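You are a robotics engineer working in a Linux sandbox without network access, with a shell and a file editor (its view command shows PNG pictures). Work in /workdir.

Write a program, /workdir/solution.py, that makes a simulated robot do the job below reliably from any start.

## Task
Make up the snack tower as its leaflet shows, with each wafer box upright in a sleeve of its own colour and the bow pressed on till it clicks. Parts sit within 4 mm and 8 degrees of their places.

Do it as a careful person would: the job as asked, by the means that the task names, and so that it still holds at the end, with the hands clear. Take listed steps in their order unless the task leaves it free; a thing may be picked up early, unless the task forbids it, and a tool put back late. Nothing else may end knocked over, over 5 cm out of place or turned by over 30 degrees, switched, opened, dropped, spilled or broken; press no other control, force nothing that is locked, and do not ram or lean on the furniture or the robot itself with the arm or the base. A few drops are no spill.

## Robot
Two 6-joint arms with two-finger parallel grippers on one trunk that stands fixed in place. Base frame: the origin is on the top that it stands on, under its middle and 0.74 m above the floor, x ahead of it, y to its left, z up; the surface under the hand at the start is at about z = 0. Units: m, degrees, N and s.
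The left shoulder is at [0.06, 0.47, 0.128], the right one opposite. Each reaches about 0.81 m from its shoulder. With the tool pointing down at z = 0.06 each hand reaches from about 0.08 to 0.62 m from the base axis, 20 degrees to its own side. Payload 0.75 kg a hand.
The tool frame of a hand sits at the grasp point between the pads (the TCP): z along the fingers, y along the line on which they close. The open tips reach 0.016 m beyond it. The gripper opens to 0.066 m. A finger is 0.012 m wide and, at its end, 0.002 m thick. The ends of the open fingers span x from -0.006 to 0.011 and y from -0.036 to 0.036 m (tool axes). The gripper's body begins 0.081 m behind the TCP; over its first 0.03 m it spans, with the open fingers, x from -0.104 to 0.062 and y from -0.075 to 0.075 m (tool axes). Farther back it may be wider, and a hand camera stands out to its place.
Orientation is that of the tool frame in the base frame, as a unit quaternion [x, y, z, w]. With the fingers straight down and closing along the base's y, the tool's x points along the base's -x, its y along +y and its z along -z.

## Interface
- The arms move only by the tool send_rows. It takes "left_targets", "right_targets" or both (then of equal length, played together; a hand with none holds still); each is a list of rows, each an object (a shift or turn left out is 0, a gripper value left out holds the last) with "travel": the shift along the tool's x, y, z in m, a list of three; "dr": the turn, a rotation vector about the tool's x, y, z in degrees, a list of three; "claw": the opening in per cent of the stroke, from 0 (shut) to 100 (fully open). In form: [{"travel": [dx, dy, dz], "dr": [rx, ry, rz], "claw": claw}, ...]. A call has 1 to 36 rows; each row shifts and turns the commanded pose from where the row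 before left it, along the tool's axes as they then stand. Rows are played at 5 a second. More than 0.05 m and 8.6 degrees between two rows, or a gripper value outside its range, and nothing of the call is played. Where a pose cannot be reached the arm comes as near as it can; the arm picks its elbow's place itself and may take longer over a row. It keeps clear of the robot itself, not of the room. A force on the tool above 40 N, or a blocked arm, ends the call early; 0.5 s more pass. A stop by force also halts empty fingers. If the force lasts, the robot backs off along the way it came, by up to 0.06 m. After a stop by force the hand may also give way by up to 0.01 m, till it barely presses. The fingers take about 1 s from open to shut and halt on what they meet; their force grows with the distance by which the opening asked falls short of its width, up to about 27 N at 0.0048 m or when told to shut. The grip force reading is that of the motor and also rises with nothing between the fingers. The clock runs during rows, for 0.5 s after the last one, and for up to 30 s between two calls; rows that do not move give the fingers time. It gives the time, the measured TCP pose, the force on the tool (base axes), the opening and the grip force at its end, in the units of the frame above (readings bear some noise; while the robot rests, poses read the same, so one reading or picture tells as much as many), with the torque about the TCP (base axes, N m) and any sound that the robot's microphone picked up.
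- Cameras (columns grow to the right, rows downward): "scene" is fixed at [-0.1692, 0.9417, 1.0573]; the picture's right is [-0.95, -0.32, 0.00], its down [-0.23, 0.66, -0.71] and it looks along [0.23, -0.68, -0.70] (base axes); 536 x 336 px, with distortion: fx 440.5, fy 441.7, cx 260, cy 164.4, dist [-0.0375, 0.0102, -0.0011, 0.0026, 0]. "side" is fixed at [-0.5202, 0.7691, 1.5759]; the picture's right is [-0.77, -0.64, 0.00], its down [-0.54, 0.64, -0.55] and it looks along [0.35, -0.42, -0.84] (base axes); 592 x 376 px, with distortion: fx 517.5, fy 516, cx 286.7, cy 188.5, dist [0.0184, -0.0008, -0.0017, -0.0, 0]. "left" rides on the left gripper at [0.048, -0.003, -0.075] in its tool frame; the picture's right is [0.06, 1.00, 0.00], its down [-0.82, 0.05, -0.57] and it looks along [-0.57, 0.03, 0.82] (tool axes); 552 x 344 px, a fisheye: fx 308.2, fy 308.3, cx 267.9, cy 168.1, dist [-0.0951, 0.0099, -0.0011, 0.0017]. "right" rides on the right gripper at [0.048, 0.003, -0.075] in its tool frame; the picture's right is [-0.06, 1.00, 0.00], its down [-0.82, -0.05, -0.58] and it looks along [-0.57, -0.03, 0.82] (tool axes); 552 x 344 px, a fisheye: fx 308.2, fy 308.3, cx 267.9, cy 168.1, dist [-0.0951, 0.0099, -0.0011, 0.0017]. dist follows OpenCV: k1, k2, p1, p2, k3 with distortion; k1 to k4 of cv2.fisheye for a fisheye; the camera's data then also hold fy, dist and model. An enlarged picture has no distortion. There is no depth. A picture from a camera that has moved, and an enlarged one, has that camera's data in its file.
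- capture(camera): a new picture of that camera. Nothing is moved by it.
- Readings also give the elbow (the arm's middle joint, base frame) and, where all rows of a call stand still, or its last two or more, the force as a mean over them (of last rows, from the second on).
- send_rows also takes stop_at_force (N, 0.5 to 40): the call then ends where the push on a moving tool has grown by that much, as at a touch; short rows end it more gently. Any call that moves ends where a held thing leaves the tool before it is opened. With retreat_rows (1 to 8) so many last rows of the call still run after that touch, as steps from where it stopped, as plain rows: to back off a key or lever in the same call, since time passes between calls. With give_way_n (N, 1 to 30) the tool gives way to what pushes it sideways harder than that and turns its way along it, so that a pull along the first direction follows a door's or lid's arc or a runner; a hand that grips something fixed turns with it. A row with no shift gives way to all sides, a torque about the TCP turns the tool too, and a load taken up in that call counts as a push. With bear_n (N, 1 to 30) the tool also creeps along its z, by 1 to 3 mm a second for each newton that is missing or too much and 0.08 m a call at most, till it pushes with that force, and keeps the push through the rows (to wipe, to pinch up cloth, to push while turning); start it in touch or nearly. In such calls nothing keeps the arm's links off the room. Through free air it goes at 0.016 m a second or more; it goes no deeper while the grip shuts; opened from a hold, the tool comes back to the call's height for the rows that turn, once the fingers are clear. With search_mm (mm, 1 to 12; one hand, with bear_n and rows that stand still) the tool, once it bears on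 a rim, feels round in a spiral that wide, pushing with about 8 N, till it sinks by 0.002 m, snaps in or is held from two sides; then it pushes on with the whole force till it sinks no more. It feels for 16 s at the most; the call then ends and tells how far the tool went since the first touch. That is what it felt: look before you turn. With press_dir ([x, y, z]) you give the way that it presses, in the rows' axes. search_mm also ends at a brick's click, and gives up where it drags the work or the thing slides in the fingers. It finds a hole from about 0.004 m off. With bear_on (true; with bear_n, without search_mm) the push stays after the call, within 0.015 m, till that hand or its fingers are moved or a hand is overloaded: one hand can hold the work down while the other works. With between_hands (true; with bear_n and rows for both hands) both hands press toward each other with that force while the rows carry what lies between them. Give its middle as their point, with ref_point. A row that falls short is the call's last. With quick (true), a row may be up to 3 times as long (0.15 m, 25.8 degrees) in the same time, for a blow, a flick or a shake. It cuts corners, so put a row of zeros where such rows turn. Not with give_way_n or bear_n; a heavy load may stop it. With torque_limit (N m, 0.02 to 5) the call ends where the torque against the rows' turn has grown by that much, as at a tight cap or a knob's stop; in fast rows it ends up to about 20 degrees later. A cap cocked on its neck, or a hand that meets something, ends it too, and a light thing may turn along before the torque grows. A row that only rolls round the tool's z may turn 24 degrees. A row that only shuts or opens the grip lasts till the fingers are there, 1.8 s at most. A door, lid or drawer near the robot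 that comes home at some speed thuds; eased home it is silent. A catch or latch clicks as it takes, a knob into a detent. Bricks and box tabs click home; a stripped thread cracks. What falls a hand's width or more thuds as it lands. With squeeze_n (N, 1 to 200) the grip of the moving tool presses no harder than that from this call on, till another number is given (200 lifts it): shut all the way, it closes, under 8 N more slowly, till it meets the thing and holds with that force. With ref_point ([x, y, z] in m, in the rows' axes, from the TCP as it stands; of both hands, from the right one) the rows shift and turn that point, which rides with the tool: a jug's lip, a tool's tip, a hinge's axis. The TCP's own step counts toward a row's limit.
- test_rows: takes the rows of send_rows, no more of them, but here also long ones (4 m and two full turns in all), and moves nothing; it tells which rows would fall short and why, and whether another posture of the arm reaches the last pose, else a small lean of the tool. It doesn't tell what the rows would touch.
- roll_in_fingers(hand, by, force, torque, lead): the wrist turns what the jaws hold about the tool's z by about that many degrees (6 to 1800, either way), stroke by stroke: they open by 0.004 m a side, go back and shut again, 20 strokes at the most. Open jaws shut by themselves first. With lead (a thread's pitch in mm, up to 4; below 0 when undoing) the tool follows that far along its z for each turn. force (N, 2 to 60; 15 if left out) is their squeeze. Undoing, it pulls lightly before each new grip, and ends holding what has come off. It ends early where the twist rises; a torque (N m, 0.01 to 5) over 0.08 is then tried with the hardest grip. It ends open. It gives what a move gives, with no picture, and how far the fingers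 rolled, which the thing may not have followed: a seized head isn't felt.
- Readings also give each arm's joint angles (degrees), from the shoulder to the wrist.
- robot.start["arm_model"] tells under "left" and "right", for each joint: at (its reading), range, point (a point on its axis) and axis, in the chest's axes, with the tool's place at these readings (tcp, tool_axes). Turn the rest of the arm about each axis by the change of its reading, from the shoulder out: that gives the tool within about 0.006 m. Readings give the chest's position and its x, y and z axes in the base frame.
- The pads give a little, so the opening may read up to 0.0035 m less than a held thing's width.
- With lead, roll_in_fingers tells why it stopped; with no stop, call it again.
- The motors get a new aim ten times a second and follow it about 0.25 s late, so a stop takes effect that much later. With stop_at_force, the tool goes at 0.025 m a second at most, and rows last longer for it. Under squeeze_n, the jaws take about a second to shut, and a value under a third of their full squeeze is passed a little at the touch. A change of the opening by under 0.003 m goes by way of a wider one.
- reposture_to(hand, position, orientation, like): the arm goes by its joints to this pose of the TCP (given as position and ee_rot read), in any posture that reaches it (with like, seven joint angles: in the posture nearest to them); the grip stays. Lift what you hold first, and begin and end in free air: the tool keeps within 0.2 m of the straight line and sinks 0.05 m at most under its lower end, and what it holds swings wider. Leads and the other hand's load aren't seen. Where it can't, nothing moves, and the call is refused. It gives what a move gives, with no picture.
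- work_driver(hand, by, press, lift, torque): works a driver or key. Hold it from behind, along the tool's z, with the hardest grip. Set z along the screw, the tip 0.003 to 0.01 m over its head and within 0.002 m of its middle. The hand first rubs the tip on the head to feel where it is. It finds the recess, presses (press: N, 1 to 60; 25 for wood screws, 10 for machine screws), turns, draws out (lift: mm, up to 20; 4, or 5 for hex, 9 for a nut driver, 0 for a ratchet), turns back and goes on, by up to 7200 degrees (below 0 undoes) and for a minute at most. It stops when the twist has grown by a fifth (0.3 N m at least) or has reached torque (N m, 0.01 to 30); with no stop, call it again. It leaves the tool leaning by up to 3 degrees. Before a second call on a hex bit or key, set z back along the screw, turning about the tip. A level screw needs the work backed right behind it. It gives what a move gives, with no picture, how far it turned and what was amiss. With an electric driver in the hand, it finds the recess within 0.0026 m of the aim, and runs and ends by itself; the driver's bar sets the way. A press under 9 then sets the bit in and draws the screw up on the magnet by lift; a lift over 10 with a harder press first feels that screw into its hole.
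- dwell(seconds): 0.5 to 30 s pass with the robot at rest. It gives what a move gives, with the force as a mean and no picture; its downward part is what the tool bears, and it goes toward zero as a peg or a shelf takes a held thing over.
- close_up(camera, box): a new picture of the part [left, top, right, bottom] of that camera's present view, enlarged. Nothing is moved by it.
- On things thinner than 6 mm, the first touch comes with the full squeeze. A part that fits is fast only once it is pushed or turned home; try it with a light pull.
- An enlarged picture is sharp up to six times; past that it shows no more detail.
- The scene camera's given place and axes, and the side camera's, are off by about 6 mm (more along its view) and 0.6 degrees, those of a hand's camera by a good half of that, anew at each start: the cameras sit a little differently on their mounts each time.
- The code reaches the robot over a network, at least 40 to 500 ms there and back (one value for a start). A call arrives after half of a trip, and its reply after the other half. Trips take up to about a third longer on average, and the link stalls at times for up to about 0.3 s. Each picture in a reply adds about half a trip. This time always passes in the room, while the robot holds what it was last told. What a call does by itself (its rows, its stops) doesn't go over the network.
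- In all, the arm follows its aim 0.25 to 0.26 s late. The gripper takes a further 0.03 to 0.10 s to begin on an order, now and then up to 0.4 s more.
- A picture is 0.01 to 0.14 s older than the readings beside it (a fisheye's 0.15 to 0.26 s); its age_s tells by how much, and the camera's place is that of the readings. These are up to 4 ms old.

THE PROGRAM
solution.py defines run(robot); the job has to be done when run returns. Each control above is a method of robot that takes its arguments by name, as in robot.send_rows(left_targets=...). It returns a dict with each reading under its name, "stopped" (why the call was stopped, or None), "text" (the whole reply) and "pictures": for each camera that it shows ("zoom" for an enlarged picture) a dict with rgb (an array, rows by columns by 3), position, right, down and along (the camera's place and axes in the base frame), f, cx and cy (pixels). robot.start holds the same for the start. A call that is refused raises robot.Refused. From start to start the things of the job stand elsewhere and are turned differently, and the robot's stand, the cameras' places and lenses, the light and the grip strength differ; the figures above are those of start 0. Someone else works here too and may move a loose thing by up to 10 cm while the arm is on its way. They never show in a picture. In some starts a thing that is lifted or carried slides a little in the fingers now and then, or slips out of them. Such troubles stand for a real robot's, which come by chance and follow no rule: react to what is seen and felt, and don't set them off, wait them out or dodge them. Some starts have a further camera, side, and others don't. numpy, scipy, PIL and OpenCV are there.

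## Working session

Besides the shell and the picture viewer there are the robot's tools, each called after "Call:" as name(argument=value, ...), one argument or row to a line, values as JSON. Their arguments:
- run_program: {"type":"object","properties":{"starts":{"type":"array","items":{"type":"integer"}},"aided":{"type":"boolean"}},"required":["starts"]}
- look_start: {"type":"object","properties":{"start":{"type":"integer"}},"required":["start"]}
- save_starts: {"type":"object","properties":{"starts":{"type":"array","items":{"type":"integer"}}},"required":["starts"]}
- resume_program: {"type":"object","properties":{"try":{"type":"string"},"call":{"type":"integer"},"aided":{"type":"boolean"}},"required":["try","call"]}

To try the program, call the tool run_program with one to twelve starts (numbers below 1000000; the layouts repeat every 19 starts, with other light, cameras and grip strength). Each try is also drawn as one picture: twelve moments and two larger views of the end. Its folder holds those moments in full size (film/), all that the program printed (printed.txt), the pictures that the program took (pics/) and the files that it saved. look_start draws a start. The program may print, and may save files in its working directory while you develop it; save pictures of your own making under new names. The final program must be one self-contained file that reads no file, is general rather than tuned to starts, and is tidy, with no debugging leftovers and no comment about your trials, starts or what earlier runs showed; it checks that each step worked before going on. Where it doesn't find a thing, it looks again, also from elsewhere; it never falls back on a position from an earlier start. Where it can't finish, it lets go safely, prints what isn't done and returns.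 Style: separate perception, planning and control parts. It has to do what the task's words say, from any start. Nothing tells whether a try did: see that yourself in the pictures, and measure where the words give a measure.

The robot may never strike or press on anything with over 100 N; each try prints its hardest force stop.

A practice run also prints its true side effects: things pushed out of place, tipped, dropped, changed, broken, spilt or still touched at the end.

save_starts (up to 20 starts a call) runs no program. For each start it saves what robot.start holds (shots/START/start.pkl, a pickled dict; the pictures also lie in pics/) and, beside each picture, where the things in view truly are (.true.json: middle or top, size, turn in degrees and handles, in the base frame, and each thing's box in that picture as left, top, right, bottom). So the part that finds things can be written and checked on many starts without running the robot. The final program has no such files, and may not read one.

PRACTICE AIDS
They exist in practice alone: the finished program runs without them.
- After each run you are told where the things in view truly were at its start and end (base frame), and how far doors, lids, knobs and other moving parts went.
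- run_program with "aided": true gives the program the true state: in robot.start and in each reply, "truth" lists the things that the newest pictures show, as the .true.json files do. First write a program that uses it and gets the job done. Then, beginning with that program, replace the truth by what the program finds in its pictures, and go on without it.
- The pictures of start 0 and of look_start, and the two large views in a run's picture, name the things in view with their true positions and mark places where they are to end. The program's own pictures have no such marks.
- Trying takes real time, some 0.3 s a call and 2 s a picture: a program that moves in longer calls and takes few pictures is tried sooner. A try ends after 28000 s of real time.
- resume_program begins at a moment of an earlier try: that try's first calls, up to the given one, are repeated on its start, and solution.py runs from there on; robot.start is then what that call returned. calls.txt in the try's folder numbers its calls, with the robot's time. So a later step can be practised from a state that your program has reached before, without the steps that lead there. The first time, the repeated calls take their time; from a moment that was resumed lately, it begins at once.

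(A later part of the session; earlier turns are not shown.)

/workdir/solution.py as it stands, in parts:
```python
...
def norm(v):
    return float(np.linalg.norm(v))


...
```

View /workdir/v/end0.png

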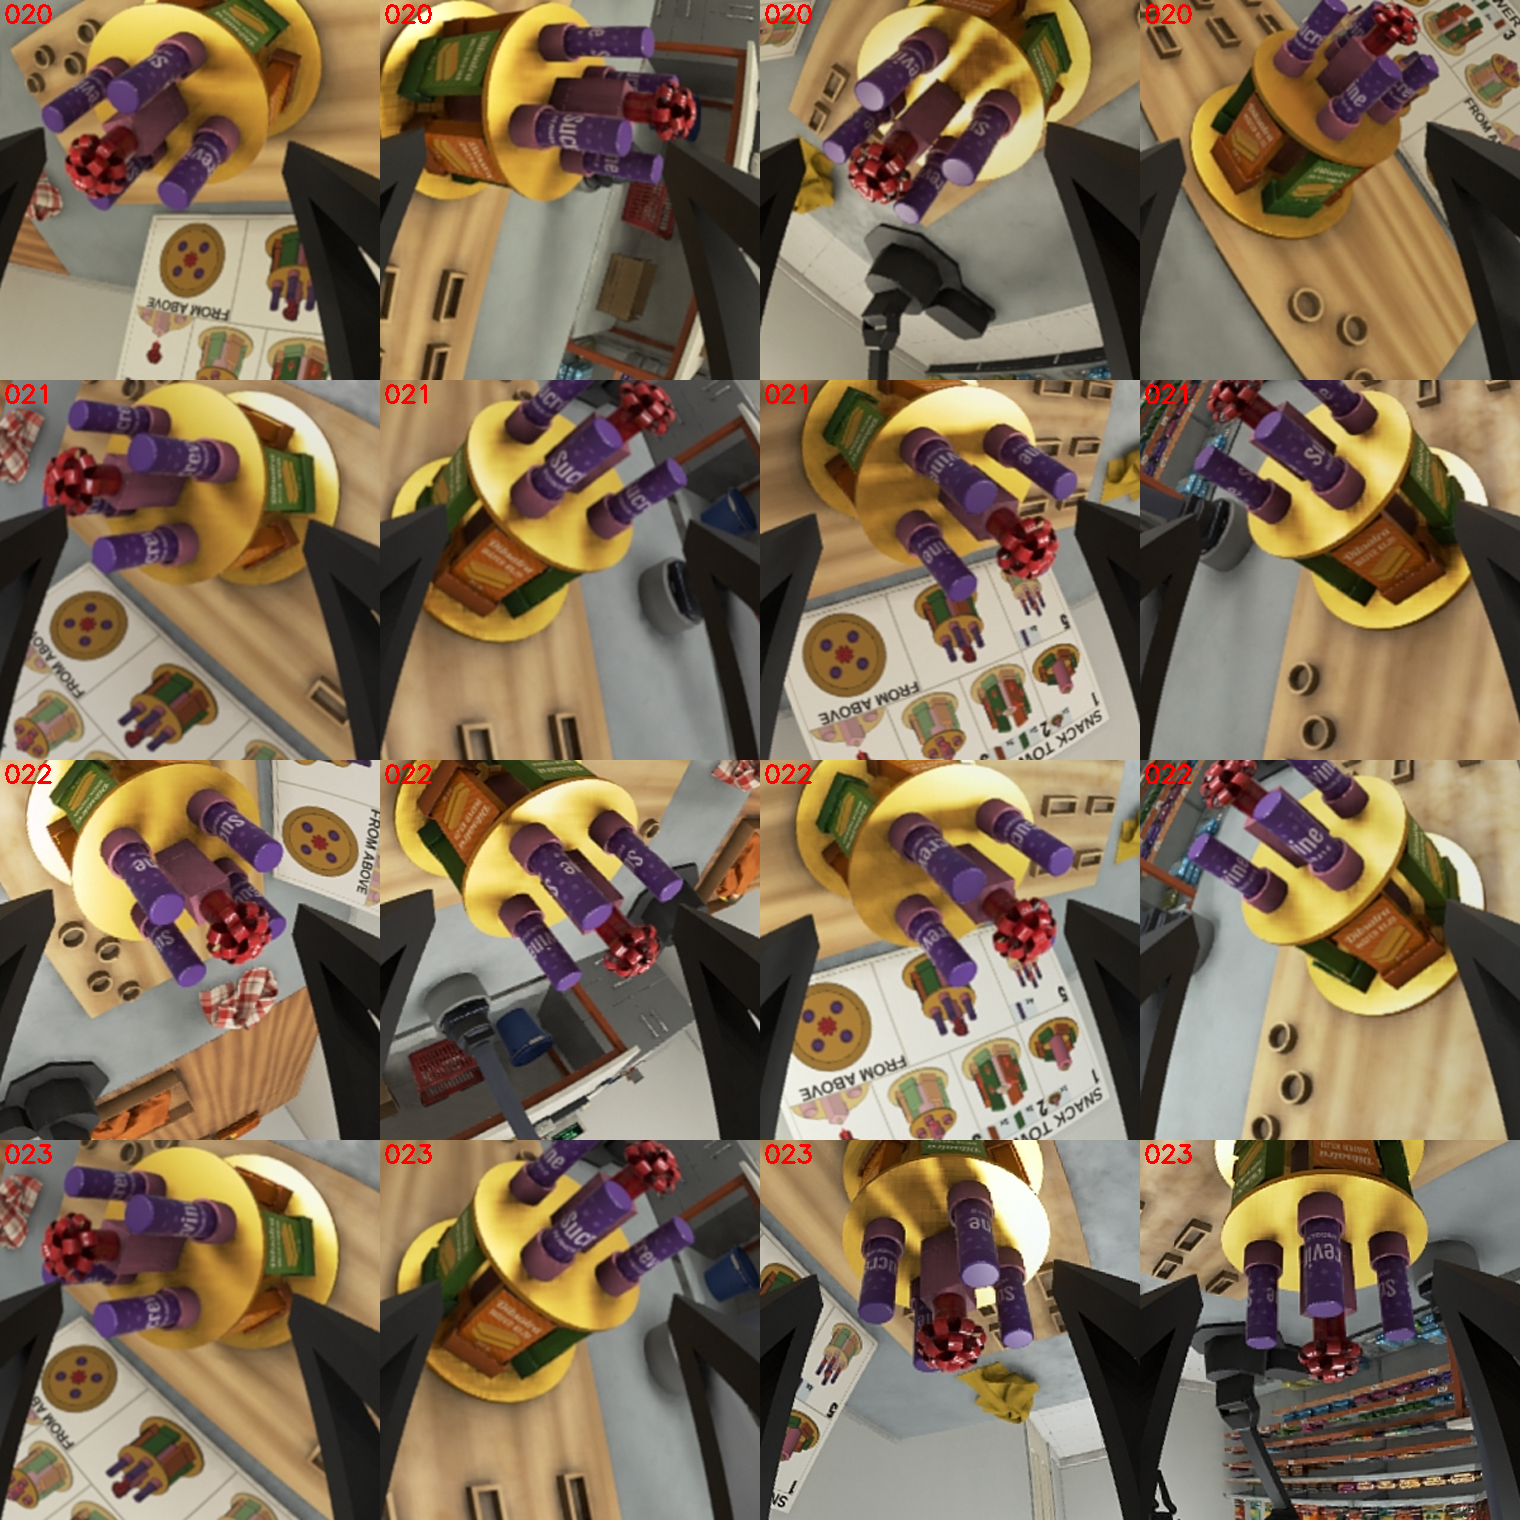

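View /workdir/v/end1.png

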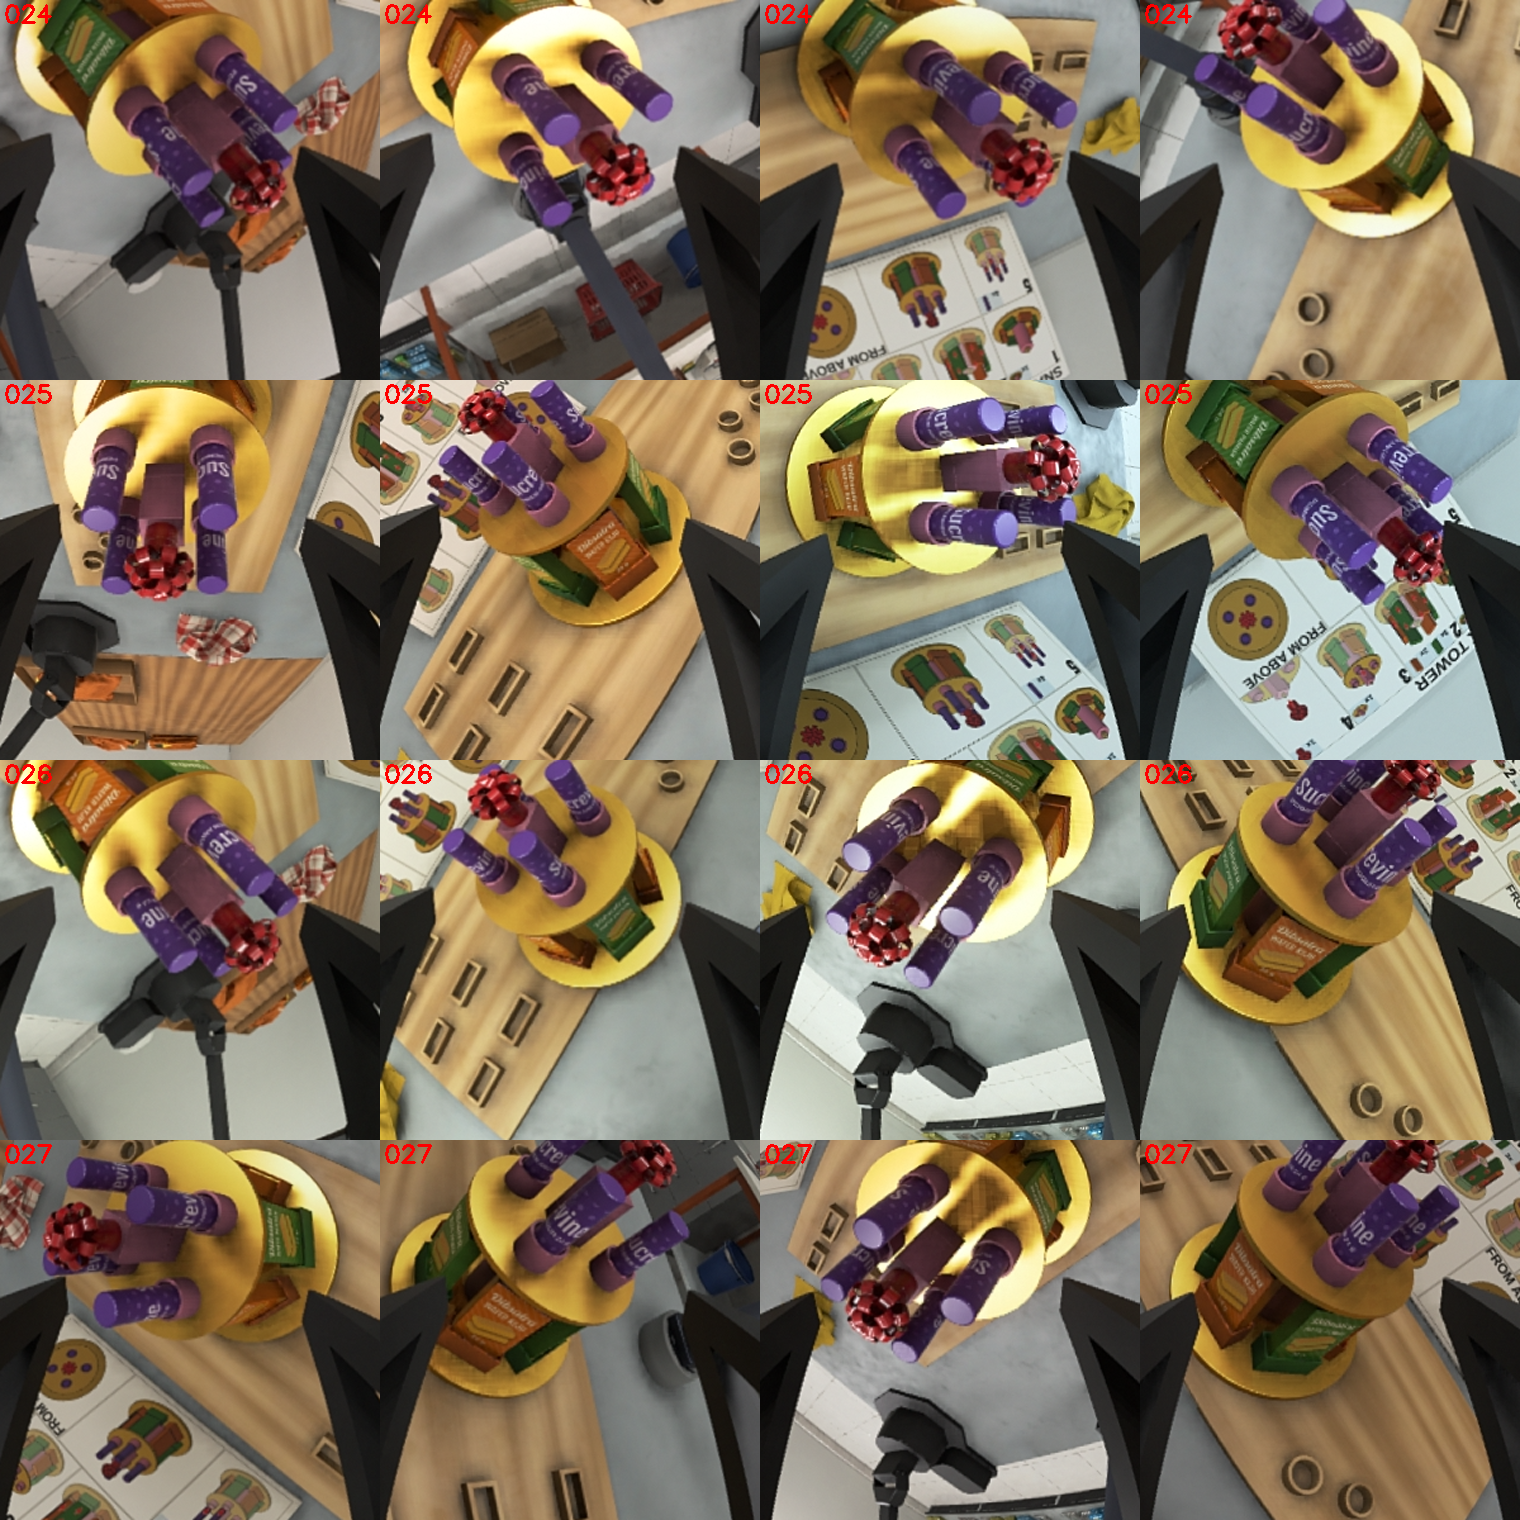

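View /workdir/v/end2.png

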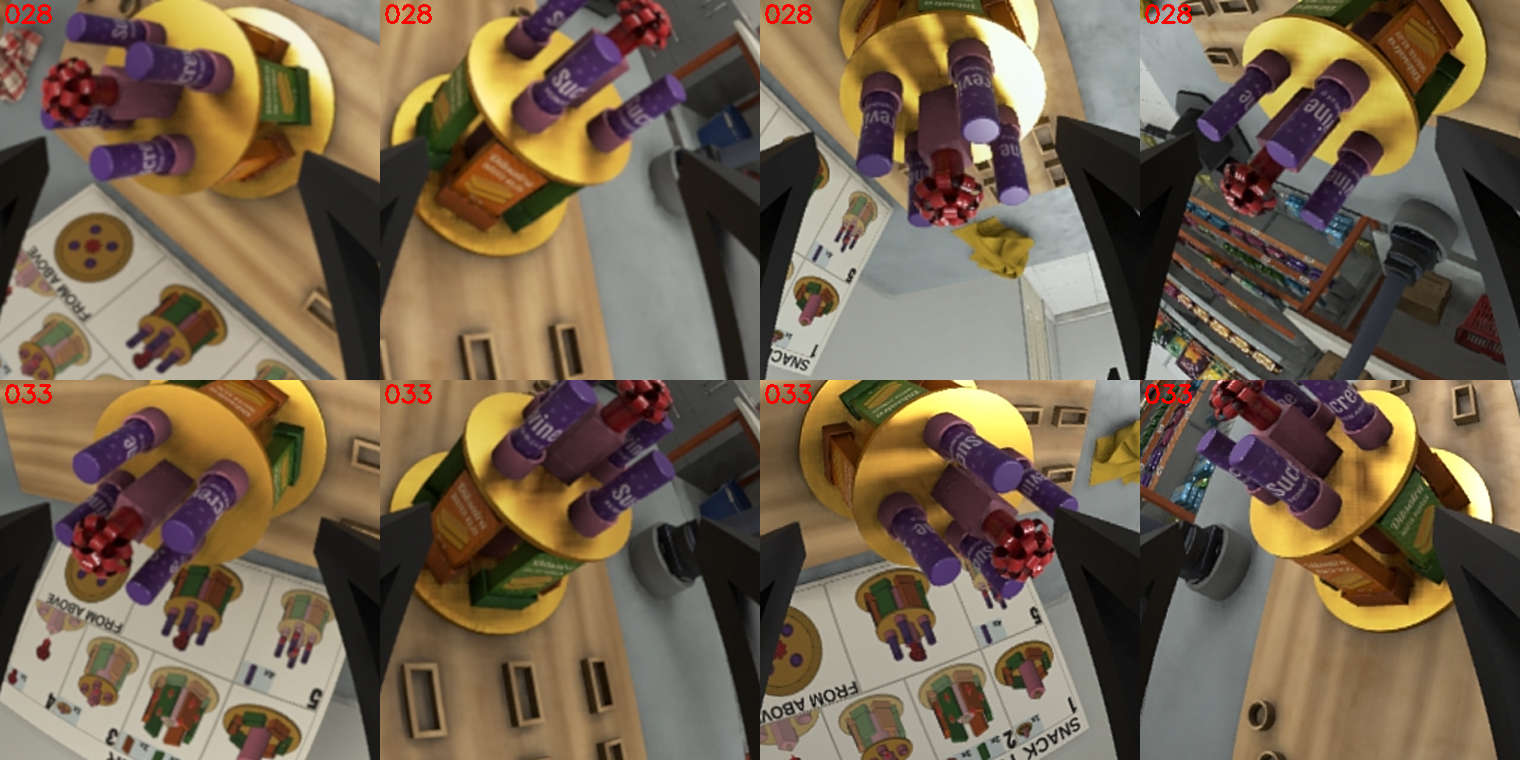

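```bash
cd /workdir; cat > measure.py <<'E'
import numpy as np
# start: base x y yaw | six boxes x y yaw | tier x y yaw | four tubes x y | bow x y   (mm, degrees, as reported)
D='''010 214 43 82|175 -6 143 150 52 82 190 103 23 239 -16 22 277 35 -97 252 95 -38|214 43 172|242 6 252 72 177 15 186 82|214 43
011 259 45 165|275 106 165 243 -17 -15 198 28 105 214 90 45 304 -1 45 321 62 -75|259 45 75|236 85 300 68 219 21 283 4|259 45
012 218 -19 -117|161 10 63 275 -49 63 272 15 123 215 45 3 222 -83 -177 165 -54 -57|218 -18 -120|205 27 173 -30 263 -6 230 -63|218 -18
013 192 -11 19|233 37 139 150 -61 -40 130 1 80 171 48 -161 214 -71 19 255 -23 79|192 -12 -71|213 30 234 -33 150 8 171 -54|192 -12
014 272 5 -120|273 -59 180 272 70 179 328 37 119 217 -27 -60 217 37 -120 328 -28 60|273 6 -121|262 52 319 16 284 -40 227 -6|273 6
015 224 13 -90|256 -43 -150 287 14 91 255 68 150 192 -43 -30 159 12 -90 190 69 -150|223 14 178|256 -21 189 -19 191 48 258 46|223 14
016 274 13 -90|211 12 90 242 -44 -29 307 -43 30 242 68 -149 305 68 -30 338 12 -90|274 12 179|307 -21 242 46 308 45 240 -21|274 12
017 209 5 -176|205 68 4 215 -59 5 156 -31 -56 151 32 -116 267 -24 -116 262 40 -56|209 5 -175|239 41 174 35 245 -25 179 -31|209 5
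018 274 -35 -90|306 21 -30 243 -92 150 210 -36 -90 242 21 30 306 -92 30 339 -35 -90|275 -35 179|241 -67 309 -3 243 -2 307 -69|275 -35
019 288 37 81|351 26 81 226 48 -99 266 98 -159 311 -23 -159 248 -12 -39 328 86 -39|288 38 170|315 -1 249 11 261 76 327 66|288 38
020 224 12 -90|256 68 150 193 68 30 160 12 90 288 11 -90 256 -44 -150 192 -44 150|225 13 -90|258 47 258 -21 191 46 191 -20|225 13
021 274 -38 -90|211 -37 90 339 -38 89 306 17 -30 243 18 -150 306 -94 -150 242 -94 -30|274 -38 -92|242 -4 306 -72 240 -70 308 -6|274 -38
022 352 -14 -86|388 -67 -146 417 -10 94 289 -18 -86 324 -71 -26 380 43 154 316 39 34|352 -14 -176|317 17 383 21 387 -45 321 -49|352 -14
023 273 -38 -90|209 -38 90 241 -95 -30 305 -93 30 242 18 30 306 17 150 338 -39 -90|273 -39 -179|240 -6 306 -5 307 -71 240 -72|273 -39
024 188 -7 -103|231 40 -43 250 -22 -102 126 7 -103 169 54 17 207 -68 -163 145 -54 -42|188 -8 77|148 -32 213 -48 163 33 228 16|188 -8
025 253 17 4|306 52 -56 201 -19 -56 195 45 64 248 82 -176 258 -47 -176 311 -11 64|253 18 4|223 -18 289 -12 285 54 218 48|253 18
026 212 1 -169|273 -20 71 152 22 71 200 63 11 261 42 131 164 -41 131 225 -62 -169|213 1 101|174 27 240 40 186 -38 252 -25|213 1
027 273 -39 -90|210 -40 90 242 -95 -30 305 -94 -150 242 16 -150 305 16 150 338 -39 91|273 -39 89|307 -6 239 -72 305 -73 241 -6|273 -39
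028 324 15 -90|356 -41 30 389 14 -90 356 70 150 293 71 -150 260 15 90 292 -42 -30|324 15 -1|358 47 292 49 290 -18 356 -19|324 15
033 272 5 -121|272 -60 179 218 -27 -61 328 36 -61 274 69 180 218 37 60 328 -29 -121|273 5 -120|228 -8 319 17 285 -41 261 51|273 5'''
wrap=lambda a,p:abs((a+p/2)%p-p/2)
ring=lambda c,r,a:c[:2]+r*np.c_[np.cos(np.radians(a)),np.sin(np.radians(a))]
W=[]
for l in D.split('\n'):
    b,bx,t,tu,bo=[np.array(s.split(),float) for s in l[4:].split('|')]; bx=bx.reshape(6,3); tu=tu.reshape(4,2)
    a=b[2]+30+60*np.arange(6); d=np.linalg.norm(bx[:,None,:2]-ring(b,64.2,a),axis=2); k=d.argmin(1); assert len(set(k))==6
    e=np.linalg.norm(tu[:,None]-ring(t,47,t[2]+45+90*np.arange(4)),axis=2); assert len(set(e.argmin(1)))==4
    W.append([d.min(1).max(),wrap(bx[:,2]-a[k]-90,180).max(),np.hypot(*(t-b)[:2]),wrap(t[2]-b[2],90),e.min(1).max(),np.hypot(*(bo-t[:2]))])
print(len(W),'tries; worst box mm, box deg, tier mm, tier deg, tube mm, bow mm:',np.round(np.max(W,0),1))
E
python3 measure.py; python3 lint.py; grep -n -i -E "open\(|pickle|truth|imwrite|start [0-9]|trial|debug|TODO|earlier run" solution.py; grep -n "print(" solution.py; head -30 solution.py; cmp solution.py runs/045_start600033/solution.py && echo "same as last run"
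```

```text
20 tries; worst box mm, box deg, tier mm, tier deg, tube mm, bow mm: [2.3 1.  1.4 3.  1.5 0. ]
unused def run
2495:                print(f"Trying again: {trouble}.")
2521:    print("Not in place: " + ", ".join(left_over) + "." if left_over else "The tower is made up.")
"""Makes up the snack tower: the wafer boxes, the upper tier, the bow and the sweet tubes, in the leaflet's order.

Models describe the kit and the robot. Perception calibrates the arms on the tower base, and finds the parts by
fitting the models to pictures from the hand cameras. Planning chooses grips, routes and viewpoints. Control carries
out the moves, checks each one, and looks over the table anew when one goes wrong.

Units are metres, radians and newtons; poses are 4 x 4 matrices in the base frame unless stated otherwise.
"""

import copy
import itertools
from contextlib import suppress
from dataclasses import dataclass, replace
from functools import cached_property

import cv2
import numpy as np
from scipy import ndimage
from scipy.optimize import least_squares
from scipy.sparse.csgraph import dijkstra
from scipy.spatial.distance import cdist
from scipy.spatial.transform import Rotation

# ======================================================================
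# Geometry helpers
# ======================================================================

DEG = np.pi / 180
UP = np.array([0.0, 0.0, 1.0])
RANDOM = np.random.default_rng(0)
same as last run
```

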